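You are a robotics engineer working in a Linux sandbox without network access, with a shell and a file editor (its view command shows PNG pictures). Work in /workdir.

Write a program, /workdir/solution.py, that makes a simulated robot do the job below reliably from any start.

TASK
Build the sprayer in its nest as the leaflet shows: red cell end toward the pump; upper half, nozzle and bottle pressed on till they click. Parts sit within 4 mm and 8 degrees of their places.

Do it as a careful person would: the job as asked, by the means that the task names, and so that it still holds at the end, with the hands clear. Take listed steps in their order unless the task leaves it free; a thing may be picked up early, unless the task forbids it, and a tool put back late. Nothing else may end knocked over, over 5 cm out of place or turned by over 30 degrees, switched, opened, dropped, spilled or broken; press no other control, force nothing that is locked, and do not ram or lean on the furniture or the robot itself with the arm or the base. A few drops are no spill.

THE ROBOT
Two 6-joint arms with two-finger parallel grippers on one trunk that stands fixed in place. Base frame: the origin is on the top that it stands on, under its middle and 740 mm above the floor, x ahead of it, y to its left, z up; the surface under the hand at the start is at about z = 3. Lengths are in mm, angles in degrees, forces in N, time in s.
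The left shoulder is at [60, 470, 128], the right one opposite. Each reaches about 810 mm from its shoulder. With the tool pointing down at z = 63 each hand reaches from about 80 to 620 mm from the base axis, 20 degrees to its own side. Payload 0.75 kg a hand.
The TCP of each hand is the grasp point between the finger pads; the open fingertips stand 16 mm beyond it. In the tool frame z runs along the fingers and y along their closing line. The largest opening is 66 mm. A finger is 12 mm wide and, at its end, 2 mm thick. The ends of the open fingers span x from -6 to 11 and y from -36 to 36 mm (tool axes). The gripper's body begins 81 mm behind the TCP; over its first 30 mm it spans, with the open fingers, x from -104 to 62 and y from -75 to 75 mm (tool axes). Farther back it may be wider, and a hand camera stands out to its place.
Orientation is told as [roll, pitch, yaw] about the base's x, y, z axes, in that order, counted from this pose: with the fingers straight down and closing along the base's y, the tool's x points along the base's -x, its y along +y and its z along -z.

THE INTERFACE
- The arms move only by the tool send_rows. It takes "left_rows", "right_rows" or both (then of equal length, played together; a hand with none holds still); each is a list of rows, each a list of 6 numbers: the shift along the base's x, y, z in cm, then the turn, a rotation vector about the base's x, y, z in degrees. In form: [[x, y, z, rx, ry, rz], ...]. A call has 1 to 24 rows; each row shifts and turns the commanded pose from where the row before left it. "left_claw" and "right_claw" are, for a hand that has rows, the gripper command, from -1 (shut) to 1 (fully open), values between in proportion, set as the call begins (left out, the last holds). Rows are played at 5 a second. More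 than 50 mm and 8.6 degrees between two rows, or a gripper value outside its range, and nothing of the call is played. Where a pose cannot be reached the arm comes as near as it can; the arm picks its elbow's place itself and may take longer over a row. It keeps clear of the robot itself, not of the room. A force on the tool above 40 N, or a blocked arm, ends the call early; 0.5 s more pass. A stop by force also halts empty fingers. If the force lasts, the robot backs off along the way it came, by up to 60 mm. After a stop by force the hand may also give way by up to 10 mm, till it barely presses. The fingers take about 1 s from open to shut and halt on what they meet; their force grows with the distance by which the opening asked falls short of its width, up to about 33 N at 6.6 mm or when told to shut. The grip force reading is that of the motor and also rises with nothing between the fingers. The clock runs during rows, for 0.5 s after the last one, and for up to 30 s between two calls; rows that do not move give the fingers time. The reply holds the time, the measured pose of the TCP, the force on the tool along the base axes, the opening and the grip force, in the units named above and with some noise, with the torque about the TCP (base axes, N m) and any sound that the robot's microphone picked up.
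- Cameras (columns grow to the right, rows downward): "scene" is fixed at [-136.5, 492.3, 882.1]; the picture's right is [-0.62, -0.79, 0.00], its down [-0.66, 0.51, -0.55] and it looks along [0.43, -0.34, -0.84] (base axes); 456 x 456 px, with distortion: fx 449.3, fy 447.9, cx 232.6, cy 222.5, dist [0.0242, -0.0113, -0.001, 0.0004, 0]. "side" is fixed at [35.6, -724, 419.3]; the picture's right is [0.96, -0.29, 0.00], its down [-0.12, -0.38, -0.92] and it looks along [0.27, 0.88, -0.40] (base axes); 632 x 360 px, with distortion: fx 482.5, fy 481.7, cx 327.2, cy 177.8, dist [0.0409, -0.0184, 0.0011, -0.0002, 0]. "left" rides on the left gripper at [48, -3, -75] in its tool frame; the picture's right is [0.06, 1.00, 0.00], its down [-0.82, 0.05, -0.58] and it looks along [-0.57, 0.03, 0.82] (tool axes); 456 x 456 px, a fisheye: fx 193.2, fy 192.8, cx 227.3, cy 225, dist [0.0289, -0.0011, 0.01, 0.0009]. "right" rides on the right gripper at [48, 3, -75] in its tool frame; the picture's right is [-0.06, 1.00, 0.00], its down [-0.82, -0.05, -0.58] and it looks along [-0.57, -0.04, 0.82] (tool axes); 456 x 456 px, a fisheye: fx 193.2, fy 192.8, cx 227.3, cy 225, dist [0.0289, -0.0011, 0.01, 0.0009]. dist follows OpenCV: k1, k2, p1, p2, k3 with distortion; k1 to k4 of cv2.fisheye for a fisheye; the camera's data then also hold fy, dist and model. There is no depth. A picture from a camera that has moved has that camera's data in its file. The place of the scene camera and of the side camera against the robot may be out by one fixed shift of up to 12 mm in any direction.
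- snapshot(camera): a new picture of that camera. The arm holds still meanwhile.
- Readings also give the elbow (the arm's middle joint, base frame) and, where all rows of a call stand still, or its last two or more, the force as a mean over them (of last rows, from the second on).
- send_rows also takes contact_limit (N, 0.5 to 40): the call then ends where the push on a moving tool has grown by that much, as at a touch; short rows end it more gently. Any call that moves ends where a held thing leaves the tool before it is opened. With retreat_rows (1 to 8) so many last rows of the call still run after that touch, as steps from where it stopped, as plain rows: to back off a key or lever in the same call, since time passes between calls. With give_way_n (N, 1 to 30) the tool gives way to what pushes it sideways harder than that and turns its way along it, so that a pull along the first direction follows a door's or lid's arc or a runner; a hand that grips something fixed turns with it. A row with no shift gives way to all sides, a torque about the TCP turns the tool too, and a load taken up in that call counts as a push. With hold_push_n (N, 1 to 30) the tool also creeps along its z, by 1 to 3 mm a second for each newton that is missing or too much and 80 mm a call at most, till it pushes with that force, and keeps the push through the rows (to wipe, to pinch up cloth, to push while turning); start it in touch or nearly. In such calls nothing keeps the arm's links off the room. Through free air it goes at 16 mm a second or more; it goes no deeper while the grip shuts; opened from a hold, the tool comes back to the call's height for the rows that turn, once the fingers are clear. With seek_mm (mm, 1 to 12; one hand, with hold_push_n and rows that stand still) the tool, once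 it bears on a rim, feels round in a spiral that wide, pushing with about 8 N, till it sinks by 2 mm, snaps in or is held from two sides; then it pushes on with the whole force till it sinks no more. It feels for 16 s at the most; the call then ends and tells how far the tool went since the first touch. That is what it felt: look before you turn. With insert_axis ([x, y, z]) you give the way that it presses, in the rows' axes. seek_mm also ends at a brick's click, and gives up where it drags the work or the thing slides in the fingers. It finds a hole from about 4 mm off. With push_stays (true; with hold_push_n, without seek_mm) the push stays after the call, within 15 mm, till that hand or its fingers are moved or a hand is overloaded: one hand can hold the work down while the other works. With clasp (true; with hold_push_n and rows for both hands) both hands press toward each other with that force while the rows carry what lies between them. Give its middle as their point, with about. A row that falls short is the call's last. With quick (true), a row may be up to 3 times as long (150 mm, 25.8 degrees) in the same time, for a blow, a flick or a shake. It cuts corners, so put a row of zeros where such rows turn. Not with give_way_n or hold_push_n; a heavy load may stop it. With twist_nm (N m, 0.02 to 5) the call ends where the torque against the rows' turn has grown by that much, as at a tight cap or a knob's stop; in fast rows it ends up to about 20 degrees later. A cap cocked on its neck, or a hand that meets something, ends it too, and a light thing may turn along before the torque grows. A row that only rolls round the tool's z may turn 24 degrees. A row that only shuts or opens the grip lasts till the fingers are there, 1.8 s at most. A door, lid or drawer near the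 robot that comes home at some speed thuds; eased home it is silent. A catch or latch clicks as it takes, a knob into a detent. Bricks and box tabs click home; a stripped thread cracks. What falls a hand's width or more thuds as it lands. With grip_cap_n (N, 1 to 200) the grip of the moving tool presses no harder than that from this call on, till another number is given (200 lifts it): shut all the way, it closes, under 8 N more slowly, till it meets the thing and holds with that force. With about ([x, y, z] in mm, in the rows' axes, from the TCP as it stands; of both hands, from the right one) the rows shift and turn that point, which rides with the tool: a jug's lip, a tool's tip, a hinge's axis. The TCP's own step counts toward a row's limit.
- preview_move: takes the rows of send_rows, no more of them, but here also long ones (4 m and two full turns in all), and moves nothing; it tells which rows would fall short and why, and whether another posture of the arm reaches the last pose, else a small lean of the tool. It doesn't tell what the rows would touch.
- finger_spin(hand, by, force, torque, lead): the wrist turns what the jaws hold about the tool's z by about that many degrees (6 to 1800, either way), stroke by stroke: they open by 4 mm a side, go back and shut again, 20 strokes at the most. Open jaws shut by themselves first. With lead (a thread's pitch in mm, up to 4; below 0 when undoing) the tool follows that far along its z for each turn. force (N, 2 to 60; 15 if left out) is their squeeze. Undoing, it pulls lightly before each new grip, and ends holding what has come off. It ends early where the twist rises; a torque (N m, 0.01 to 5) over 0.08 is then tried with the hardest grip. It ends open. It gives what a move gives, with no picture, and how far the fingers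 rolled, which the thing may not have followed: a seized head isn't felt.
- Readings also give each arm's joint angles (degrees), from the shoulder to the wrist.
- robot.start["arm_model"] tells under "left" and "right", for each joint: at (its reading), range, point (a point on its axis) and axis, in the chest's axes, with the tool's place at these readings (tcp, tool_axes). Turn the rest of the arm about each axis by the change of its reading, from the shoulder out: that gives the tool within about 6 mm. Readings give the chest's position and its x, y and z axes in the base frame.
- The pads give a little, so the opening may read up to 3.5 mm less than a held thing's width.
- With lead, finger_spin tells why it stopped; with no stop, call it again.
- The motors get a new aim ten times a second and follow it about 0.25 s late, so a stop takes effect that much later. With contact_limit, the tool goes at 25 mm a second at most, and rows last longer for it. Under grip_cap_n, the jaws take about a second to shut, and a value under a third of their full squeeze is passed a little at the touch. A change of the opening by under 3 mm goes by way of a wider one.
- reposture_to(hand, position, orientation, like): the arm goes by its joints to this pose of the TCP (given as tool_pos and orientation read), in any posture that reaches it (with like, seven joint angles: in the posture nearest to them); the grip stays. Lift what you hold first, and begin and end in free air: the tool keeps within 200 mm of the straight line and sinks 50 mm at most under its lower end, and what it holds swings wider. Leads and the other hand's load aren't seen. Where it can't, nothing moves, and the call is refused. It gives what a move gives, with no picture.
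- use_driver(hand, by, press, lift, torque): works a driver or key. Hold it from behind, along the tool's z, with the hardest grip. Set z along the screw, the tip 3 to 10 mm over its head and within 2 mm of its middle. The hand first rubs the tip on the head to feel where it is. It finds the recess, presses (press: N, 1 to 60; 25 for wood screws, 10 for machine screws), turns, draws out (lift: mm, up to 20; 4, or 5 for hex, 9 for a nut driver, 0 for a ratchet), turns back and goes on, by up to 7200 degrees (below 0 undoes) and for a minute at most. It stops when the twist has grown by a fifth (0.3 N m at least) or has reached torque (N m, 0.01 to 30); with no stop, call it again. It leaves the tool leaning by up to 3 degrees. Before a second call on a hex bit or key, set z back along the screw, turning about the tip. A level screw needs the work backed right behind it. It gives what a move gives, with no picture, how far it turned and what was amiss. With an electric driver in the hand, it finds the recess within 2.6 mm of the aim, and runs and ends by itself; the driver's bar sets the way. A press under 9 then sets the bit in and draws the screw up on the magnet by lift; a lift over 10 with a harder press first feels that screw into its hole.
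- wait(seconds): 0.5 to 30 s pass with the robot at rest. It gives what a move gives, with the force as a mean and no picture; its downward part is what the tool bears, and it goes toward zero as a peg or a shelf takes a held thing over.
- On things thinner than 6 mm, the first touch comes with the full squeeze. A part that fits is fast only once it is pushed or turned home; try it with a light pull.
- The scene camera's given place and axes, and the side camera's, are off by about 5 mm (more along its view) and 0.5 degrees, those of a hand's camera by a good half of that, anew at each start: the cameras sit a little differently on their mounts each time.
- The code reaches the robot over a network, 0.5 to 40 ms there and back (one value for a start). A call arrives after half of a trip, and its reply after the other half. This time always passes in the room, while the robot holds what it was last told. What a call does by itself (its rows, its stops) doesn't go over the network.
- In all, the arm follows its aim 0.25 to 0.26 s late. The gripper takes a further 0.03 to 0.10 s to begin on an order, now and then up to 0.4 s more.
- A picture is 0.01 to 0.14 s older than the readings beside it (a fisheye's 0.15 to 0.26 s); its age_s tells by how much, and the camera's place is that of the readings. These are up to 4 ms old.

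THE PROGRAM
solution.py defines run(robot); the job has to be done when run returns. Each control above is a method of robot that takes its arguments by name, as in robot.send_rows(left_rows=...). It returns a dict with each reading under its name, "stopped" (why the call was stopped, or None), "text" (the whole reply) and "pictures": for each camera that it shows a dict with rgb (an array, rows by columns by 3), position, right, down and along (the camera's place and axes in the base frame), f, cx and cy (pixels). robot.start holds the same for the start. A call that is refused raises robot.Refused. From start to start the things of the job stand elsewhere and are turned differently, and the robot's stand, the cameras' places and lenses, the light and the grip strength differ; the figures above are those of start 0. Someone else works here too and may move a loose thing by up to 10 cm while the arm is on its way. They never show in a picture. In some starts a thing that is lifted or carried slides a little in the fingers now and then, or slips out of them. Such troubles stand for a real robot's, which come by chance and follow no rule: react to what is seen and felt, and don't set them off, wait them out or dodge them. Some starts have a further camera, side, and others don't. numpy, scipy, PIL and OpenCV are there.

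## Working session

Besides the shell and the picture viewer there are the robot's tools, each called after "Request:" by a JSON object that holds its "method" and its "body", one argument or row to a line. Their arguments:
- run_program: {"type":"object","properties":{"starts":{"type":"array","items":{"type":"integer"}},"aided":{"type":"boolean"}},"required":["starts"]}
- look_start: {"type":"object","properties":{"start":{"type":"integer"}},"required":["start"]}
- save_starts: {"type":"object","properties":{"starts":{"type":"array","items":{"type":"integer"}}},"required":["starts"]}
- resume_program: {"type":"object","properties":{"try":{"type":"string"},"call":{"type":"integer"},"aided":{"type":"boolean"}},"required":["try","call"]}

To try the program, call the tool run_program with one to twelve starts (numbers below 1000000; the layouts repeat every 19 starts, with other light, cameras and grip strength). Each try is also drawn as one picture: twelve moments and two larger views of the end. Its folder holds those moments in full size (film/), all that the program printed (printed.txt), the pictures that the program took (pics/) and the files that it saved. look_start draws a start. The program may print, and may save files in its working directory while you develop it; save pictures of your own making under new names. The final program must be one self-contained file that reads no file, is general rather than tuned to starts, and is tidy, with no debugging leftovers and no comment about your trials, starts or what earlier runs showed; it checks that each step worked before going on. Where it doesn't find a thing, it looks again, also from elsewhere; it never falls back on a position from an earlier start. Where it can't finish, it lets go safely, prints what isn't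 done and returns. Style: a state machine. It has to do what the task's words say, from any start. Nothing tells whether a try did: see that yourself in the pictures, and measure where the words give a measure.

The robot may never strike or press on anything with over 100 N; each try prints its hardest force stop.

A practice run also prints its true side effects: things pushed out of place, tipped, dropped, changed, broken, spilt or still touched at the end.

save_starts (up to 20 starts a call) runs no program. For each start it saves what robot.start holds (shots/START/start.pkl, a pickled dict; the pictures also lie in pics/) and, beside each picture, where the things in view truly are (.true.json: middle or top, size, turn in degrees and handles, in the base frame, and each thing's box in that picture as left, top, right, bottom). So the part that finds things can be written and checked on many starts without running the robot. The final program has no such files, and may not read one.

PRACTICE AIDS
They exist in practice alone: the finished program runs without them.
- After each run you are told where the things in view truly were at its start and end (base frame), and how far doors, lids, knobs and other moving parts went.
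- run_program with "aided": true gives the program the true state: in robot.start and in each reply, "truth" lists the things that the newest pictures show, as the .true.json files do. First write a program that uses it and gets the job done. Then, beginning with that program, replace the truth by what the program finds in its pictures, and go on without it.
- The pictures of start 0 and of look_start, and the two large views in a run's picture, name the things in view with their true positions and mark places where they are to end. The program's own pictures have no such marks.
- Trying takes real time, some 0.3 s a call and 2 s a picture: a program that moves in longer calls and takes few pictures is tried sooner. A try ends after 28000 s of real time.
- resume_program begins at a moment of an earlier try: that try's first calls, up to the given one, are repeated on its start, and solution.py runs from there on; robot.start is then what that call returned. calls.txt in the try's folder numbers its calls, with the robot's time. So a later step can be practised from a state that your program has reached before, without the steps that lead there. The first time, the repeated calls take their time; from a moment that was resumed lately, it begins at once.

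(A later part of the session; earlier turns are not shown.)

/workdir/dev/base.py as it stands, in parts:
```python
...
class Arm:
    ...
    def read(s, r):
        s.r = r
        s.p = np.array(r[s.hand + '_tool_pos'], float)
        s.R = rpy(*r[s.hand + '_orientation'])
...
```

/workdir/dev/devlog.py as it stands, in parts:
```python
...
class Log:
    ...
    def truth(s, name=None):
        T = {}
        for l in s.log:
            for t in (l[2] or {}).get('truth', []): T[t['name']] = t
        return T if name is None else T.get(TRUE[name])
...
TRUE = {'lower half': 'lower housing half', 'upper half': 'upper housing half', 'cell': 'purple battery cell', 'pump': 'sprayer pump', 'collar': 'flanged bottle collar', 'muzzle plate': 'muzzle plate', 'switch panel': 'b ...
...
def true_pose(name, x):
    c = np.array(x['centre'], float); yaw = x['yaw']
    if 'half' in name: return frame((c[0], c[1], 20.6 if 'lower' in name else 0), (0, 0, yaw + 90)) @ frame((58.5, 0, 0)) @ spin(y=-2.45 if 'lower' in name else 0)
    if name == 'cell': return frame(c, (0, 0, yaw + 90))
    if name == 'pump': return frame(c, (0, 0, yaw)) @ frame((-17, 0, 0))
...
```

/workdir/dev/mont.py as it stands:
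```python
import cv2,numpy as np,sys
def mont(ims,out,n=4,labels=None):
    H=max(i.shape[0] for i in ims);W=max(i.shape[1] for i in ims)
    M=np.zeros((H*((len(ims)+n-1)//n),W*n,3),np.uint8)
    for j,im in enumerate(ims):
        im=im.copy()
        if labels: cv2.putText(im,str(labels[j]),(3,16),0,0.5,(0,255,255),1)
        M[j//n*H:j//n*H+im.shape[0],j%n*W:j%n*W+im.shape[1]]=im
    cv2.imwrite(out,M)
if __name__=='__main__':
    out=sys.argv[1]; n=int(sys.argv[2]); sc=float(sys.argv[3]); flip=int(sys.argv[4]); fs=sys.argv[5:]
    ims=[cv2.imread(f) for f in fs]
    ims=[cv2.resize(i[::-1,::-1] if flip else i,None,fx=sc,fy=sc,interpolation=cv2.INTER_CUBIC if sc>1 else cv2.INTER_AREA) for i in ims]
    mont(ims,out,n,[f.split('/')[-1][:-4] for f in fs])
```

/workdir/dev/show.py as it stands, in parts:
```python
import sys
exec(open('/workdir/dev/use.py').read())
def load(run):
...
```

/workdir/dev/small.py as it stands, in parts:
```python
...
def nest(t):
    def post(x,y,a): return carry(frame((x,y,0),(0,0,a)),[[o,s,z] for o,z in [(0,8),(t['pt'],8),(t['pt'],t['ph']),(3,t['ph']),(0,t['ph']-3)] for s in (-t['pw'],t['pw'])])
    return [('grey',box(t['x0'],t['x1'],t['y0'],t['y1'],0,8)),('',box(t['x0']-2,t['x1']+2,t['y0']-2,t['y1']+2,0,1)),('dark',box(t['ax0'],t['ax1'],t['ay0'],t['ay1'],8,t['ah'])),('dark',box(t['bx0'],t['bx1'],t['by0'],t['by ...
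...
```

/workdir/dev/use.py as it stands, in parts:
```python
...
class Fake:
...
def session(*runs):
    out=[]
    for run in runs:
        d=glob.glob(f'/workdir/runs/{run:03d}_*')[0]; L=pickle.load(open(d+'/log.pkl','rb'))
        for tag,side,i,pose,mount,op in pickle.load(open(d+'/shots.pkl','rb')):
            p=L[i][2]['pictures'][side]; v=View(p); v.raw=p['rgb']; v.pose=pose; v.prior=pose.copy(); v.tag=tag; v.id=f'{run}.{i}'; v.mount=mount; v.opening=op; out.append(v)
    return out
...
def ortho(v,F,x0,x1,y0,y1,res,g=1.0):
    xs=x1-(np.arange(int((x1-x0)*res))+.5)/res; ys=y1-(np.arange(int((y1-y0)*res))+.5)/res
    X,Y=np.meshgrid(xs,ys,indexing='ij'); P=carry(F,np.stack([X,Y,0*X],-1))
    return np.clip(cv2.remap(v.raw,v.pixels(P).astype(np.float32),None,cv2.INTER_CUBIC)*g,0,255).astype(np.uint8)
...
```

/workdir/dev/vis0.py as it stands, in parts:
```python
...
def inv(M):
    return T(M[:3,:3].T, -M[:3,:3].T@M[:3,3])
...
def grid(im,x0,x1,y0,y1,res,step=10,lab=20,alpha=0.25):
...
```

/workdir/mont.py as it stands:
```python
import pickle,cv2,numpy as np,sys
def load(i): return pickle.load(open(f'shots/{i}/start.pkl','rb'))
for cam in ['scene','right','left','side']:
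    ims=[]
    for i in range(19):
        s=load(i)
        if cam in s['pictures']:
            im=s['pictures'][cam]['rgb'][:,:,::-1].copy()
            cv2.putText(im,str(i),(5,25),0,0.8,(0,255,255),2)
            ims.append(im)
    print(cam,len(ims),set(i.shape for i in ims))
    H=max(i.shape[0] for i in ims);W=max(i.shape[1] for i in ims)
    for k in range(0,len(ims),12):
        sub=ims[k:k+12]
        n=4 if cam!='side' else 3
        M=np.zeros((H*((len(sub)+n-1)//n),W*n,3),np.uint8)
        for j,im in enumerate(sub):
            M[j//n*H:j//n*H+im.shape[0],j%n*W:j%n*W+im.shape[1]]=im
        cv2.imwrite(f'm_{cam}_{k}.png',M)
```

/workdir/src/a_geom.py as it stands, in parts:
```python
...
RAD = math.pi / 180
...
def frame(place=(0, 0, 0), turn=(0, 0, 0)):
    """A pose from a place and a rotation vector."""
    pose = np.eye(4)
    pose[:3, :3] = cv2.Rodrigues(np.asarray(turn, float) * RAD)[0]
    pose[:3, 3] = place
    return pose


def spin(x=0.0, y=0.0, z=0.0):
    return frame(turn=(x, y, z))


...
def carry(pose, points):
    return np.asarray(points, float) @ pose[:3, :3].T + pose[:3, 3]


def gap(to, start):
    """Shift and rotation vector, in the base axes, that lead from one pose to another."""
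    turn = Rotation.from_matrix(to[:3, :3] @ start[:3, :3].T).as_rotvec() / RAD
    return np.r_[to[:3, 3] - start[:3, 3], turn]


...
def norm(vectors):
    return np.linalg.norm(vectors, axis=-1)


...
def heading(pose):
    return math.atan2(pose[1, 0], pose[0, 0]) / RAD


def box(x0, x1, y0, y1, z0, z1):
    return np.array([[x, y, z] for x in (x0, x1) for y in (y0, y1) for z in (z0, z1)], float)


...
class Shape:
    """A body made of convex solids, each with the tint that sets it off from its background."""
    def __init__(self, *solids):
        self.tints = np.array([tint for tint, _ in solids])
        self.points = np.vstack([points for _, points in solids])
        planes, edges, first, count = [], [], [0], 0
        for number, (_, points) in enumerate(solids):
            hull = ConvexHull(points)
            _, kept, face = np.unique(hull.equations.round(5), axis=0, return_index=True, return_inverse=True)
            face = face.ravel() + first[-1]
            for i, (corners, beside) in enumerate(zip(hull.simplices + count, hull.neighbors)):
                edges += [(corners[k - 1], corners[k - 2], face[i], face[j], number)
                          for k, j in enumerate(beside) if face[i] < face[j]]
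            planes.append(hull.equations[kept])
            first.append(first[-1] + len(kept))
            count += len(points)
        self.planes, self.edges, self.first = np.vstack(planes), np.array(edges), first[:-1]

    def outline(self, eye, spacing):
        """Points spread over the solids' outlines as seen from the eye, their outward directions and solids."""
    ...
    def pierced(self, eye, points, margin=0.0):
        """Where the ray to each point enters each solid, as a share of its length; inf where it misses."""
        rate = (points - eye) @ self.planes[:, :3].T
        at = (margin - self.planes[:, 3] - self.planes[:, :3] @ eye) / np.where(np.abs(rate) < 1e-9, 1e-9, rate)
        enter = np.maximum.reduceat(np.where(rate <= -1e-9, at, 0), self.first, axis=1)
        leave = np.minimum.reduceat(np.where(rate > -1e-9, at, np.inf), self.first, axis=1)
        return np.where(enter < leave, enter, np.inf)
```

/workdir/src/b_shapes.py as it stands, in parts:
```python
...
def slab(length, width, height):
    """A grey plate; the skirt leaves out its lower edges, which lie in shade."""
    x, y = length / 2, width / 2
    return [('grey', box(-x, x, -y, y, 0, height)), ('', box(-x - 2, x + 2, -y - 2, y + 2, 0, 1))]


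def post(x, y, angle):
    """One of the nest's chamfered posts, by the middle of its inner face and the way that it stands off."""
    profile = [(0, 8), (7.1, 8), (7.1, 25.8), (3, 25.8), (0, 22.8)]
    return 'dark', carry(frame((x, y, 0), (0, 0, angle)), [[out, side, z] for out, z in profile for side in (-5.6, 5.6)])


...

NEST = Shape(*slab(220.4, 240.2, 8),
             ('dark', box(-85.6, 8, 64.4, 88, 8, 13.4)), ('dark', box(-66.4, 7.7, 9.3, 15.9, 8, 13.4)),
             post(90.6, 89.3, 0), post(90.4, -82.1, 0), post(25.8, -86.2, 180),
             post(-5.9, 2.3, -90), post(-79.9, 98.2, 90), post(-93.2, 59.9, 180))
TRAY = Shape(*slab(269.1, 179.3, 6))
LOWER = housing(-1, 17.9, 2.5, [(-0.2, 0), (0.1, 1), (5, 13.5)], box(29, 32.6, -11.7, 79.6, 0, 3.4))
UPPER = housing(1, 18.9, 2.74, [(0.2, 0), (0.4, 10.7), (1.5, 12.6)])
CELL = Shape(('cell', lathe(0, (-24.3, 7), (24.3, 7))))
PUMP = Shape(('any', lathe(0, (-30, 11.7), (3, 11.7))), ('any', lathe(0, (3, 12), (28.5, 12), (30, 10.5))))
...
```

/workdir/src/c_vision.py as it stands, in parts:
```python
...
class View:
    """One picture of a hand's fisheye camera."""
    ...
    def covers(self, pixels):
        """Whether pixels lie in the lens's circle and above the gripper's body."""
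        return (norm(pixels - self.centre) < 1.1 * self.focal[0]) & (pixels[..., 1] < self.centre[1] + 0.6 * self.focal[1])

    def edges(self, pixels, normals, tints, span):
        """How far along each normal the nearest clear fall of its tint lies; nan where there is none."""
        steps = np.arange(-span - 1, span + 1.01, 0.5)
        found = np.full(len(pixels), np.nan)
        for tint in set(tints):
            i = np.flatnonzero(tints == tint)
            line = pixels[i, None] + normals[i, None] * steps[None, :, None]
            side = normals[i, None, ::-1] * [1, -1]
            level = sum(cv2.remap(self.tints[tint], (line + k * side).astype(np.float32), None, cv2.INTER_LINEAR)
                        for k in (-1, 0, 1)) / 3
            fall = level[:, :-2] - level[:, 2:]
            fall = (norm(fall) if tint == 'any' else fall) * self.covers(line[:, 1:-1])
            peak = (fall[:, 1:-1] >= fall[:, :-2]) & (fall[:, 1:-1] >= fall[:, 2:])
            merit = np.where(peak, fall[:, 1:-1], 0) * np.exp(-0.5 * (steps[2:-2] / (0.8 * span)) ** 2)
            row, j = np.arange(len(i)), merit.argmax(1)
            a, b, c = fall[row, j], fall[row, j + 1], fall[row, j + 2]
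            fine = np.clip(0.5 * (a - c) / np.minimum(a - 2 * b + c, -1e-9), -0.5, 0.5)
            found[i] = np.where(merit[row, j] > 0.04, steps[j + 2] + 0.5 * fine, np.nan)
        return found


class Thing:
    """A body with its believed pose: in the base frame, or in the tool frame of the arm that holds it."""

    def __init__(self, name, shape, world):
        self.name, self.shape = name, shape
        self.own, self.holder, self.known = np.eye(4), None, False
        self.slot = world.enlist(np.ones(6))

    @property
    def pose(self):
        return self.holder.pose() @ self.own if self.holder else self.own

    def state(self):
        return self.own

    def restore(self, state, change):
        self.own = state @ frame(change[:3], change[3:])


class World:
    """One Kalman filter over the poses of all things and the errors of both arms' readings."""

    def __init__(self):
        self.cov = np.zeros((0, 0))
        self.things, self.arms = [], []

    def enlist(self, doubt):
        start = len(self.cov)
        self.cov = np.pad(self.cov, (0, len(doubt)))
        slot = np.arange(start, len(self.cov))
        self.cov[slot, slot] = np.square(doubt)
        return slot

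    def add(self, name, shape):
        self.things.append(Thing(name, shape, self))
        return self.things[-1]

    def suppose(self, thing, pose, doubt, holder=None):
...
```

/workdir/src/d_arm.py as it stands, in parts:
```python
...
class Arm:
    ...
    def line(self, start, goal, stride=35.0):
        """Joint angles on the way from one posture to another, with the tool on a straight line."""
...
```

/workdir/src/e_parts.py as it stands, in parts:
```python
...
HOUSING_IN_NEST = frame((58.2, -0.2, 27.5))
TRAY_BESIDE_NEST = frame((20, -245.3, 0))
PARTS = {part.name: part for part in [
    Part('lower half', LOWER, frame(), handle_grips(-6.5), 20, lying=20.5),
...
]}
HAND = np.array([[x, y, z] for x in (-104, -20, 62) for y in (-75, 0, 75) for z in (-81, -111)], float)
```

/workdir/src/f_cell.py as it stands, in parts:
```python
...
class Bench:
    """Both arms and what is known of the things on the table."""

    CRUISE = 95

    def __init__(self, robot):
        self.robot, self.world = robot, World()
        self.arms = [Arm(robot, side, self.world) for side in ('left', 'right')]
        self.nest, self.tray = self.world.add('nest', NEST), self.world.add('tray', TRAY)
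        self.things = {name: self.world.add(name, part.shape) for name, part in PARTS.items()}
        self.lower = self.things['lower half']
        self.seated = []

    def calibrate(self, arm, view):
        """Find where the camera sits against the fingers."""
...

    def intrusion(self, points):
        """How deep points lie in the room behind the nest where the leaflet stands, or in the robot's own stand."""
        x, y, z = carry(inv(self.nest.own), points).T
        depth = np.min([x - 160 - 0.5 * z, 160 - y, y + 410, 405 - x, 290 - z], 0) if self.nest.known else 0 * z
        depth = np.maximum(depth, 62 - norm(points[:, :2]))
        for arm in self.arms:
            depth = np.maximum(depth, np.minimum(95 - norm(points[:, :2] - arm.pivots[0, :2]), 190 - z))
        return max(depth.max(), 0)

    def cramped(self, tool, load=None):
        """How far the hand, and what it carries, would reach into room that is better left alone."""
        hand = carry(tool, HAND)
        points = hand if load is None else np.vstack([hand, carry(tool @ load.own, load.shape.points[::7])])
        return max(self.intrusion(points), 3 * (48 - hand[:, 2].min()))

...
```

View /workdir/runs/029_start23/film.png

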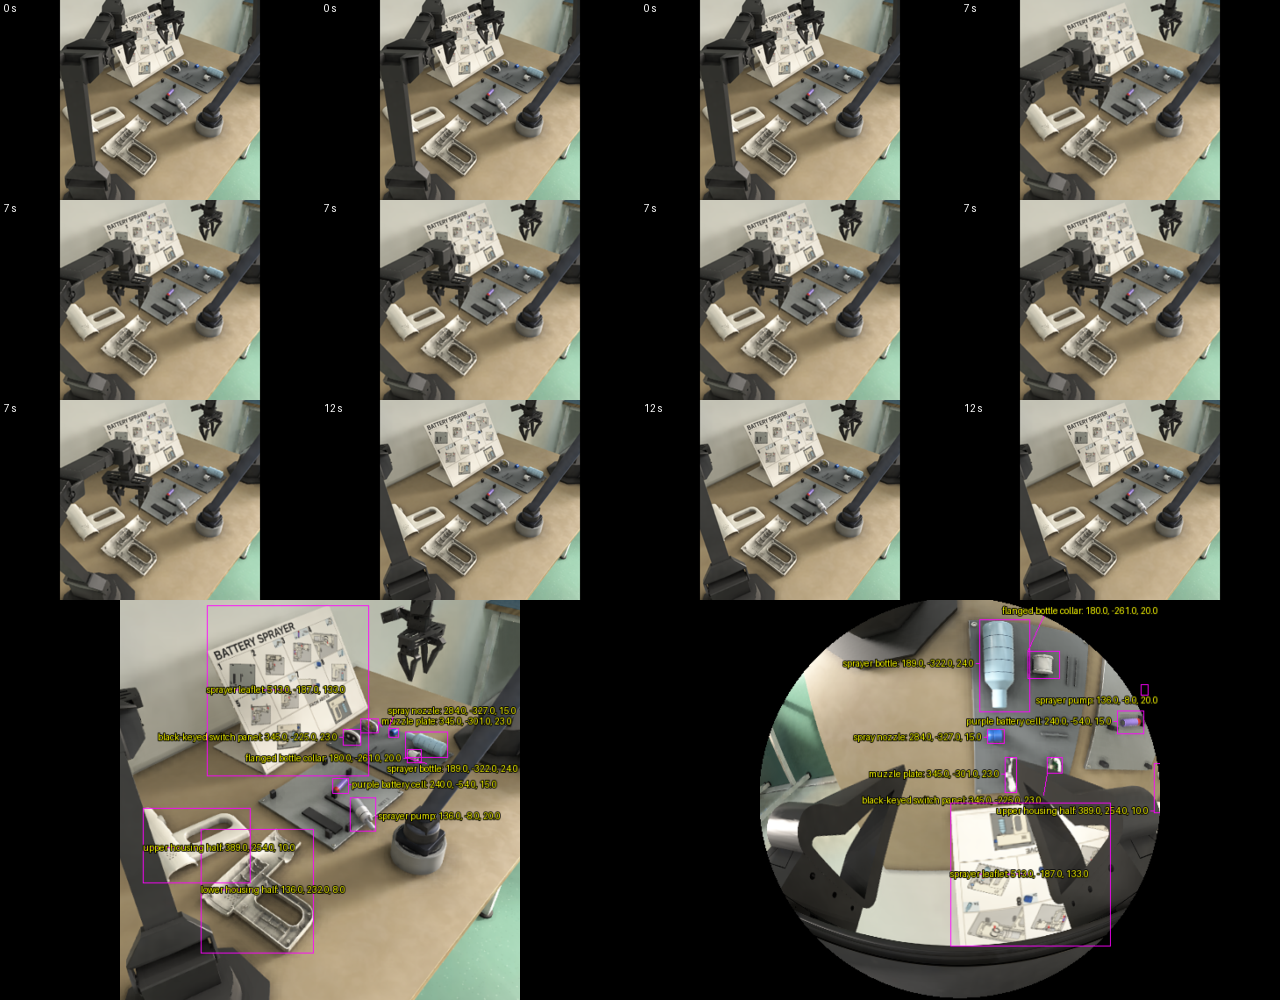

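```bash
cd /workdir; cat > dev/wall.py <<'E'
exec(open('/workdir/dev/use.py').read())
ims=[]
for s in range(19,29):
    d=f'/workdir/runs/029_start{s}'; L=pickle.load(open(d+'/log.pkl','rb')); S=pickle.load(open(d+'/survey.pkl','rb'))
    e=S[1]; p=L[e['i']][2]['pictures'][e['side']]; v=View(p); v.raw=p['rgb']; v.pose=e['pose']
    im=ortho(v,e['nest'],-100,560,100,600,0.5)[:,:,::-1].copy()
    for x in (300,350,400,450,500): 
        r=int((560-x)*0.5); cv2.line(im,(0,r),(12,r),(0,0,255),1); cv2.putText(im,str(x),(14,r+4),0,.35,(0,0,255),1)
    cv2.putText(im,'%d nx %d'%(s,e['nest'][0,3]),(90,14),0,.45,(255,0,0),1)
    ims.append(im)
cv2.imwrite('v.png',np.vstack([np.hstack(ims[:5]),np.hstack(ims[5:])]))
E
python dev/wall.py; python - <<'E'
import pickle
T=pickle.load(open('/workdir/dev/truth.pkl','rb'))
print(type(T), type(T[0]))
for s in range(19):
    t=T[s]
    if isinstance(t,list): t={x['name']:x for x in t}
    b=t['sprayer bottle']['centre']; nx=b[0]+46
    print(s,nx,[ (n[:5],t[n]['centre'][:2],t[n]['yaw']) for n in ('sprayer leaflet','upper housing half','lower housing half') if n in t])
print(t.keys())
E
```

```text
<class 'dict'> <class 'dict'>
0 285.0 [('spray', [552.0, -105.0], -88.0), ('upper', [445.0, 387.0], -85.0), ('lower', [160.0, 267.0], -68.0)]
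1 285.0 [('spray', [560.0, -90.0], -92.0), ('upper', [470.0, 399.0], 76.0), ('lower', [142.0, 186.0], -64.0)]
2 285.0 [('spray', [574.0, -178.0], -92.0), ('upper', [491.0, 354.0], 136.0), ('lower', [178.0, 266.0], -66.0)]
3 185.0 [('spray', [468.0, -129.0], -93.0), ('upper', [448.0, 301.0], 175.0), ('lower', [207.0, 248.0], -96.0)]
4 235.0 [('spray', [513.0, -186.0], -87.0), ('upper', [389.0, 254.0], -8.0), ('lower', [136.0, 232.0], -82.0)]
5 335.0 [('spray', [634.0, -70.0], -90.0), ('upper', [644.0, 303.0], 29.0), ('lower', [367.0, 294.0], -101.0)]
6 285.0 [('spray', [577.0, -99.0], -91.0), ('upper', [493.0, 312.0], -157.0), ('lower', [172.0, 238.0], -101.0)]
7 185.0 [('spray', [455.0, -165.0], -90.0), ('upper', [420.0, 294.0], -71.0), ('lower', [104.0, 238.0], -85.0)]
8 285.0 [('spray', [569.0, -91.0], -87.0), ('upper', [497.0, 308.0], 134.0), ('lower', [203.0, 250.0], -105.0)]
9 135.0 [('spray', [424.0, -98.0], -90.0), ('upper', [351.0, 405.0], -139.0), ('lower', [21.0, 251.0], -69.0)]
10 285.0 [('spray', [559.0, -212.0], -84.0), ('upper', [482.0, 336.0], 66.0), ('lower', [163.0, 250.0], -59.0)]
11 285.0 [('spray', [557.0, -107.0], -91.0), ('upper', [544.0, 235.0], 91.0), ('lower', [259.0, 277.0], -96.0)]
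12 335.0 [('spray', [615.0, -108.0], -93.0), ('upper', [611.0, 258.0], 81.0), ('lower', [345.0, 250.0], -55.0)]
13 185.0 [('spray', [454.0, -139.0], -85.0), ('upper', [437.0, 384.0], 104.0), ('lower', [175.0, 196.0], -53.0)]
14 235.0 [('spray', [498.0, -26.0], -87.0), ('upper', [468.0, 330.0], 22.0), ('lower', [219.0, 317.0], -98.0)]
15 235.0 [('spray', [519.0, -96.0], -86.0), ('upper', [504.0, 313.0], 22.0), ('lower', [141.0, 260.0], -71.0)]
16 235.0 [('spray', [521.0, -76.0], -89.0), ('upper', [479.0, 363.0], 97.0), ('lower', [222.0, 252.0], -76.0)]
17 335.0 [('spray', [610.0, -74.0], -86.0), ('upper', [527.0, 366.0], -89.0), ('lower', [277.0, 322.0], -112.0)]
18 335.0 [('spray', [605.0, -202.0], -88.0), ('upper', [590.0, 349.0], -153.0), ('lower', [314.0, 220.0], -117.0)]
dict_keys(['lower housing half', 'sprayer pump', 'purple battery cell', 'flanged bottle collar', 'black-keyed switch panel', 'muzzle plate', 'upper housing half', 'spray nozzle', 'sprayer bottle', 'sprayer leaflet'])
```

View /workdir/v.png

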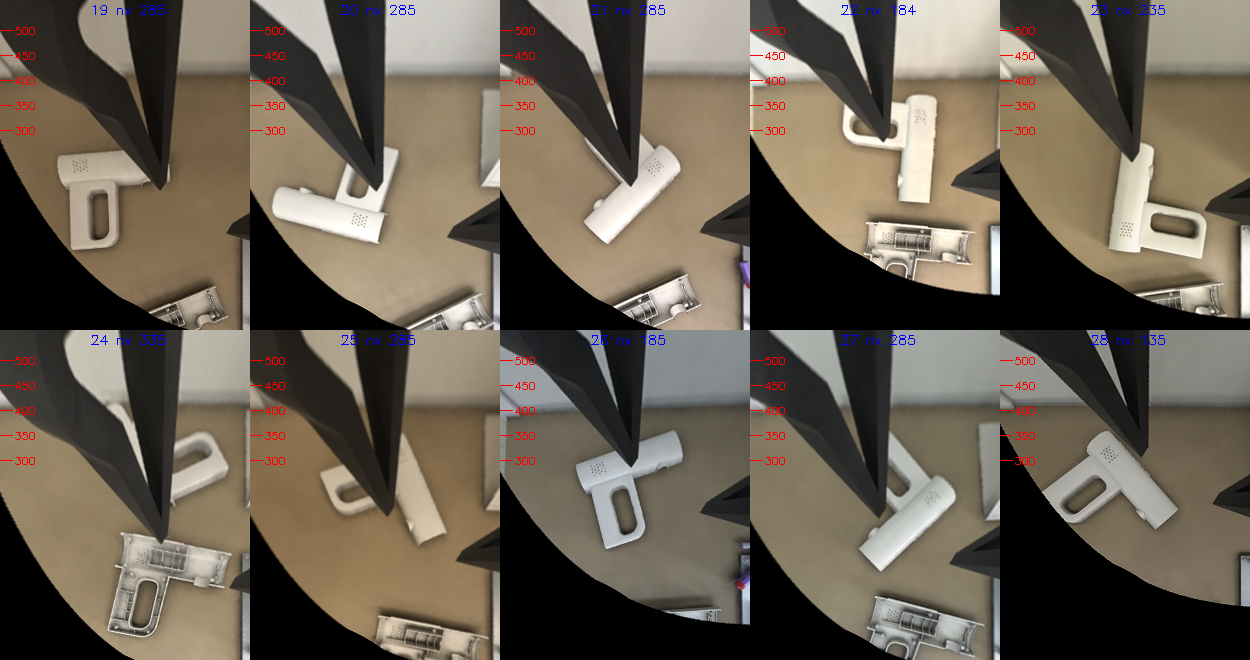

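```bash
cd /workdir; python - <<'E'
import re
s=open('src/f_cell.py').read()
old=s[s.index("    def intrusion"):s.index("    def cramped")]
new='''    def intrusion(self, points):
        """How deep points lie in the room of the leaflet behind the nest, of the wall, or of the robot's stand."""
        x, y, z = carry(inv(self.nest.own), points).T
        depth = np.min([x - 160 - 0.5 * z, 160 - y, y + 410, 290 - z], 0)
        depth = np.maximum(depth, 3 * (points[:, 0] - self.nest.own[0, 3] - self.WALL)) * self.nest.known
        depth = np.maximum(depth, 62 - norm(points[:, :2]))
        for arm in self.arms:
            depth = np.maximum(depth, np.minimum(95 - norm(points[:, :2] - arm.pivots[0, :2]), 190 - z))
        return max(depth.max(), 0)

'''
s=s.replace(old,new).replace("    CRUISE = 95\n","    CRUISE, WALL = 95, 392\n")
open('src/f_cell.py','w').write(s)
s=open('src/e_parts.py').read()
s=s.replace("HAND = np.array([[x, y, z] for x in (-104, -20, 62) for y in (-75, 0, 75) for z in (-81, -111)], float)",
"HAND = np.vstack([[[x, y, z] for x in (-104, -20, 62) for y in (-75, 0, 75) for z in (-81, -111)],\n                  box(-45, 45, -45, 45, -220, -220)])")
open('src/e_parts.py','w').write(s)
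E
cat > dev/pumps.py <<'E'
exec(open('/workdir/dev/use.py').read()); exec(open('/workdir/dev/devlog.py').read())
rows=[]
for s in (19,20,21,24,25,27):
    d=f'/workdir/runs/029_start{s}'; L=pickle.load(open(d+'/log.pkl','rb')); S=pickle.load(open(d+'/survey.pkl','rb')); r=[]
    for e in S:
        if e['tag'] in('pump','cell'):
            p=L[e['i']][2]['pictures'][e['side']]; v=View(p); v.raw=p['rgb']; v.pose=e['pose']
            T={t['name']:t for t in L[e['i']][2]['truth']}; x=T.get(TRUE[e['tag']])
            if x is None: r.append(np.zeros((180,420,3),np.uint8)); continue
            F=true_pose(e['tag'],x)@spin(z=90); r.append(ortho(v,F,-30,30,-70,70,3)[:,:,::-1]); print(s,e['tag'],x['centre'],x['yaw'],x['tilt'],x['size'], e['pose'][:3,3])
    rows.append(np.hstack(r))
cv2.imwrite('v.png',np.hstack([np.vstack(rows[:3]),np.vstack(rows[3:])]))
E
python dev/pumps.py
```

```text
19 pump [370.0, -110.0, 12.0] -8.0 90 [94.0, 24.0, 24.0] [ 365.52 -109.41  144.5 ]
19 cell [309.0, 49.0, 15.0] -113.0 0 [15.0, 50.0, 14.0] [307.74  49.7  152.67]
20 pump [102.0, -91.0, 12.0] 113.0 110 [94.0, 24.0, 24.0] [  85.53 -228.09  147.82]
20 cell [303.0, -473.0, 7.0] -128.0 0 [15.0, 50.0, 14.0] [ 302.44 -472.38  157.64]
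21 pump [124.0, -123.0, 12.0] 116.0 0 [94.0, 24.0, 24.0] [ 118.92 -123.74  145.68]
21 cell [299.0, 99.0, 15.0] 109.0 0 [15.0, 50.0, 14.0] [297.64  98.21 149.06]
24 pump [370.0, -22.0, 20.0] 140.0 0 [94.0, 24.0, 24.0] [350.7  -41.32 139.34]
24 cell [227.0, -378.0, 7.0] 74.0 0 [15.0, 50.0, 14.0] [ 229.08 -377.97  164.48]
25 pump [142.0, -83.0, 12.0] -90.0 0 [94.0, 24.0, 24.0] [135.9  -85.67 150.72]
25 cell [267.0, -75.0, 15.0] -67.0 0 [15.0, 50.0, 14.0] [267.3  -73.45 153.96]
27 pump [243.0, -83.0, 20.0] -33.0 0 [94.0, 24.0, 24.0] [242.45 -86.89 143.53]
27 cell [214.0, 17.0, 15.0] 146.0 0 [15.0, 50.0, 14.0] [206.46  17.33 145.25]
```

View /workdir/v.png

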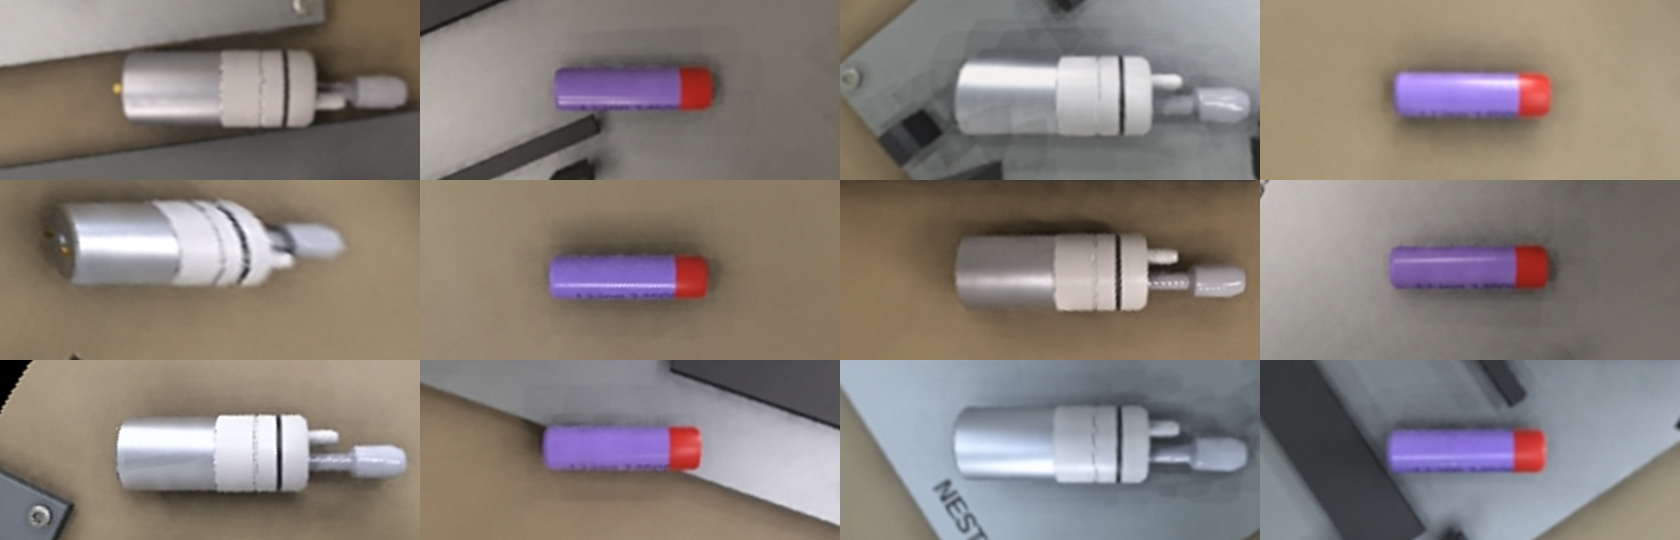

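```bash
cd /workdir; python - <<'E'
s=open('src/c_vision.py').read()
s=s.replace('''        return found


class Thing:''','''        return found

    def sample(self, tint, points):
        """A tint at points in space; nan where the picture does not show them."""
        pixels = self.pixels(points).astype(np.float32)
        level = cv2.remap(self.tints[tint], pixels.reshape(-1, pixels.shape[-2], 2), None, cv2.INTER_LINEAR)
        return np.where(self.covers(pixels), level.reshape(pixels.shape[:-1]), np.nan)

    def slopes(self, tint, ground):
        """For sixteen headings, how clearly a tint falls that way at each point of a level grid."""
        pixels = self.pixels(ground).astype(np.float32)
        headings = np.arange(16) * math.pi / 8
        fall = np.zeros((16, *ground.shape[:2]), np.float32)
        for plane in cv2.split(self.tints[tint]):
            plane = cv2.GaussianBlur(plane, (0, 0), 0.8)
            steep = np.hypot(*[cv2.Sobel(plane, -1, *order) for order in ((1, 0), (0, 1))]) / 8
            steep, level = [cv2.remap(image, pixels, None, cv2.INTER_LINEAR) for image in (steep, plane)]
            bearing = np.arctan2(-cv2.Sobel(level, -1, 1, 0), -cv2.Sobel(level, -1, 0, 1))
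            agree = np.cos(bearing - headings[:, None, None].astype(np.float32))
            agree = np.abs(agree) if tint == 'any' else np.maximum(agree, 0)
            fall = np.maximum(fall, agree ** 8 * np.clip(steep / 0.04 - 0.2, 0, 1))
        return np.array([cv2.dilate(image, np.ones((3, 3))) for image in fall * self.covers(pixels)])

    def spot(self, shape, rest, blocked, turns=None, count=6):
        """The poses, with their merits, at which the outline of a body lying like `rest` best matches the picture."""
        points, out, tints = shape.from_above(rest)
        middle = points.mean(0)
        radius = norm(points[:, :2] - middle[:2]).max()
        step = float(np.clip(radius / 22, 1.2, 3))
        cells = int(min(1.25 * self.pose[2, 3] + radius / 2, 200 * step) / step)
        x, y = np.meshgrid(*[self.pose[axis, 3] + np.arange(-cells, cells + 1) * step for axis in (0, 1)], indexing='ij')
        ground = np.dstack([x, y, 0 * x + middle[2]])
        coarse = ground[::4, ::4]
        hidden = blocked(coarse.reshape(-1, 3)).reshape(coarse.shape[:2]) | ~self.covers(self.pixels(coarse))
        hidden = np.kron(hidden, np.ones((4, 4), bool))[:len(x), :len(x)]
        pad = int(radius / step) + 2
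        falls = {tint: np.pad(np.where(hidden, np.float32(0.2), self.slopes(tint, ground)), ((0, 0), (pad, pad), (pad, pad)),
                              constant_values=0.2) for tint in set(tints)}
        best, turned = np.zeros(x.shape, np.float32), np.zeros(x.shape)
        for turn in np.arange(*(turns or (0, 360)), min(2 * step / radius / RAD, 8)):
            swing = spin(z=turn)
            offsets = (carry(swing, points - middle)[:, :2] / step).round().astype(int) + pad
            sectors = ((np.arctan2(out[:, 1], out[:, 0]) / RAD + turn) / 22.5).round().astype(int) % 16
            merit = np.zeros(x.shape, np.float32)
            for (i, j), sector, tint in zip(offsets, sectors, tints):
                merit += falls[tint][sector, i:i + len(x), j:j + len(x)]
            turned[merit > best], best = turn, np.maximum(merit, best)
        found = []
        for _ in range(count):
            i, j = np.unravel_index(cv2.GaussianBlur(best, (0, 0), 0.6).argmax(), best.shape)
            found.append((float(best[i, j]) / len(points), frame(ground[i, j], (0, 0, turned[i, j])) @ frame(-middle) @ rest))
            best[norm(ground - ground[i, j]) < 0.4 * radius] = 0
        return found


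class Thing:''')
open('src/c_vision.py','w').write(s)
s=open('src/a_geom.py').read()
s=s.rstrip()+'''

    def from_above(self, pose, count=90):
        """The outline of the body in this pose as it shows from straight above: points, outward directions, tints."""
        eye = carry(inv(pose), pose[:3, 3] + [0, 0, 3000])
        points, out, solids = self.outline(eye, np.ptp(self.points, axis=0).max() / 3000 / 40)
        tints, depth = self.tints[solids], self.pierced(eye, points + out)
        shows = np.flatnonzero(~(((tints[:, None] == self.tints) & np.isfinite(depth)) | (depth < 1)).any(1))
        shows = shows[np.linspace(0, len(shows) - 1, min(count, len(shows))).astype(int)]
        return carry(pose, points[shows]), out[shows] @ pose[:3, :3].T, tints[shows]

    def depth(self, points):
        """How deep the deepest of some points lies inside the body; below zero where all are outside."""
        return -np.maximum.reduceat(points @ self.planes[:, :3].T + self.planes[:, 3], self.first, axis=1).min()
'''
open('src/a_geom.py','w').write(s)
s=open('src/b_shapes.py').read()
s=s.replace('''NEST = Shape(*slab(220.4, 240.2, 8),
             ('dark', box(-85.6, 8, 64.4, 88, 8, 13.4)), ('dark', box(-66.4, 7.7, 9.3, 15.9, 8, 13.4)),
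             post(90.6, 89.3, 0), post(90.4, -82.1, 0), post(25.8, -86.2, 180),
             post(-5.9, 2.3, -90), post(-79.9, 98.2, 90), post(-93.2, 59.9, 180))
TRAY = Shape(*slab(269.1, 179.3, 6))
''','''NEST = Shape(*slab(220.4, 240.2, 8),
             ('dark', box(-85.6, 8, 64.4, 88, 8, 13.4)), ('dark', box(-66.4, 7.7, 9.3, 15.9, 8, 13.4)),
             post(90.6, 89.3, 0), post(90.4, -82.1, 0), post(25.8, -86.2, 180),
             post(-5.9, 2.3, -90), post(-79.9, 98.2, 90), post(-93.2, 59.9, 180))
TRAY = Shape(*slab(269.1, 179.3, 6))
TRAY_BESIDE_NEST = frame((20, -245.3, 0))
FIXTURES = Shape(*NEST.solids, *[(tint, carry(TRAY_BESIDE_NEST, points)) for tint, points in TRAY.solids])
''')
open('src/b_shapes.py','w').write(s)
s=open('src/a_geom.py').read()
s=s.replace("        self.tints = np.array([tint for tint, _ in solids])\n","        self.solids, self.tints = solids, np.array([tint for tint, _ in solids])\n")
open('src/a_geom.py','w').write(s)
s=open('src/e_parts.py').read()
s=s.replace("TRAY_BESIDE_NEST = frame((20, -245.3, 0))\n","")
open('src/e_parts.py','w').write(s)
E
cat > dev/det0.py <<'E'
exec(open('/workdir/dev/use.py').read()); exec(open('/workdir/dev/devlog.py').read())
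TR=pickle.load(open('/workdir/dev/truth.pkl','rb'))
for s in range(19):
    st=pickle.load(open(f'/workdir/shots/{s}/start.pkl','rb')); b=Bench(Fake(st)); w=b.world
    off=((np.array(TR[s]['sprayer bottle']['centre'][:2]) - [239, -322]) / 50).round() * 50; N=np.array([285.2,-19.6])+off
    line='%2d'%s
    for a in b.arms:
        v=View(st['pictures'][a.side]); ok=b.calibrate(a,v); v.pose=a.pose()@a.mount
        back=inv(a.pose()); blocked=lambda P: np.isfinite(a.fingers.shape.pierced(carry(back,v.pose[:3,3]),carry(back,P),1.5)).any(1)
        t=time.time(); c=v.spot(FIXTURES,frame(),blocked,(-6,7),3); dt=time.time()-t
        line+=' | %s %s %s %.2f %s %.1f / %.2f %.1fs'%(a.side[0],ok,(a.pose()[:2,3]-N).round(),c[0][0],(c[0][1][:2,3]-N).round(),heading(c[0][1]),c[1][0],dt)
        if a.side=='left':
            t=time.time(); c=v.spot(LOWER,frame((0,0,20.5)),blocked,None,3); dt=time.time()-t
            tp=true_pose('lower half',TR[s]['lower housing half']); g=gap(c[0][1],tp)
            line+=' LOWER %.2f %s / %.2f %.1fs'%(c[0][0],g[[0,1,5]].round(),c[1][0],dt)
    print(line)
E
python dev/det0.py
```

```text
 0 | l True [ 62. 201.] 0.62 [17.  4.] 2.3 / 0.30 0.2s LOWER 0.70 [281. 112. -15.] / 0.52 0.3s | r True [  53. -128.] 0.78 [ 2. -5.] -1.2 / 0.33 0.1s
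 1 | l True [63. 77.] 0.69 [ 1. 12.] -0.1 / 0.34 0.1s LOWER 0.57 [201. 214. 141.] / 0.48 0.3s | r True [ -14. -208.] 0.95 [6. 0.] -0.1 / 0.33 0.2s
 2 | l True [ 17. 203.] 0.70 [-3. 10.] -1.2 / 0.35 0.1s LOWER 0.78 [ 3.  8. -2.] / 0.65 0.4s | r True [ 54. -72.] 0.78 [ 0. -8.] -3.6 / 0.33 0.1s
 3 | l True [162.  78.] 0.42 [ -3. -21.] -0.1 / 0.36 0.1s LOWER 0.57 [ -5. -27.   0.] / 0.53 0.3s | r True [ 154. -280.] 0.46 [-26. -31.] 5.9 / 0.33 0.1s
 4 | l True [ 87. 162.] 0.57 [  1. -13.] -0.1 / 0.36 0.1s LOWER 0.72 [200.  54.  73.] / 0.51 0.3s | r True [  66. -164.] 0.81 [16. -3.] 1.1 / 0.33 0.2s
 5 | l True [ 6. 59.] 0.69 [6. 6.] 3.5 / 0.32 0.1s LOWER 0.71 [-4.  4.  3.] / 0.51 0.3s | r True [ -23. -196.] 0.82 [ 30. -25.] -3.6 / 0.36 0.2s
 6 | l True [ 40. 154.] 0.64 [ -2. -10.] 1.1 / 0.29 0.1s LOWER 0.57 [-10. -11.   0.] / 0.47 0.3s | r True [  29. -140.] 0.89 [ 3. 10.] -0.1 / 0.35 0.1s
 7 | l True [131. 176.] 0.43 [-36.   3.] -6.0 / 0.33 0.2s LOWER 0.77 [292.  39.   7.] / 0.53 0.4s | r True [ 144. -107.] 0.54 [-8.  9.] -0.1 / 0.34 0.1s
 8 | l True [ 34. 169.] 0.59 [-6. -4.] -0.1 / 0.29 0.1s LOWER 0.82 [ 180.   19. -120.] / 0.73 0.3s | r True [  33. -134.] 0.93 [ 18. -11.] -4.8 / 0.34 0.2s
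 9 | l True [266. 306.] 0.33 [103. 926.] 2.3 / 0.31 0.2s LOWER 0.94 [314.  85. -70.] / 0.51 0.4s | r True [153. -52.] 0.57 [-12. -10.] 3.5 / 0.30 0.2s
10 | l True [ 43. 149.] 0.58 [ 11. -20.] 2.3 / 0.33 0.1s LOWER 0.58 [198.  67. 127.] / 0.51 0.3s | r True [  22. -155.] 0.84 [15. -9.] 2.3 / 0.35 0.1s
11 | l True [ 36. 115.] 0.74 [14. 12.] -1.2 / 0.42 0.1s LOWER 0.93 [19.  9.  0.] / 0.82 0.4s | r True [  36. -176.] 0.80 [ 12. -12.] -1.2 / 0.36 0.1s
12 | l True [-10. 155.] 0.67 [-3. -0.] -2.4 / 0.31 0.1s LOWER 0.86 [12. -3. -2.] / 0.76 0.3s | r True [ -19. -138.] 0.73 [-12.  11.] -1.2 / 0.36 0.1s
13 | l True [133. 171.] 0.50 [-9.  2.] -0.1 / 0.37 0.2s LOWER 0.62 [-13.   2.  -1.] / 0.59 0.3s | r True [ 84. -84.] 0.66 [-3. 15.] -1.2 / 0.34 0.1s
14 | l True [ 92. 100.] 0.55 [11. 18.] -4.8 / 0.33 0.1s LOWER 0.67 [29.  9. -3.] / 0.48 0.3s | r True [  69. -209.] 0.84 [7. 2.] 1.1 / 0.37 0.2s
15 | l True [ 91. 103.] 0.62 [  0. -14.] -0.1 / 0.36 0.1s LOWER 0.60 [276.  74.  93.] / 0.51 0.3s | r True [  67. -214.] 0.82 [ -2. -14.] 2.3 / 0.32 0.2s
16 | l True [ 90. 105.] 0.51 [ -9. -16.] -2.4 / 0.39 0.1s LOWER 0.71 [ -1. -23.  -2.] / 0.62 0.3s | r True [ 107. -119.] 0.68 [ 1. -0.] 2.3 / 0.34 0.1s
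17 | l True [-13. 115.] 0.67 [ 8. 22.] 1.1 / 0.33 0.2s LOWER 0.89 [ 4. 20.  2.] / 0.48 0.4s | r True [   3. -129.] 0.84 [-0.  4.] 1.1 / 0.35 0.1s
18 | l True [  3. 167.] 0.59 [-3. 11.] 1.1 / 0.28 0.1s LOWER 0.87 [-3.  9. -0.] / 0.45 0.3s | r True [   9. -167.] 0.72 [ -3. -29.] 3.5 / 0.31 0.1s
```

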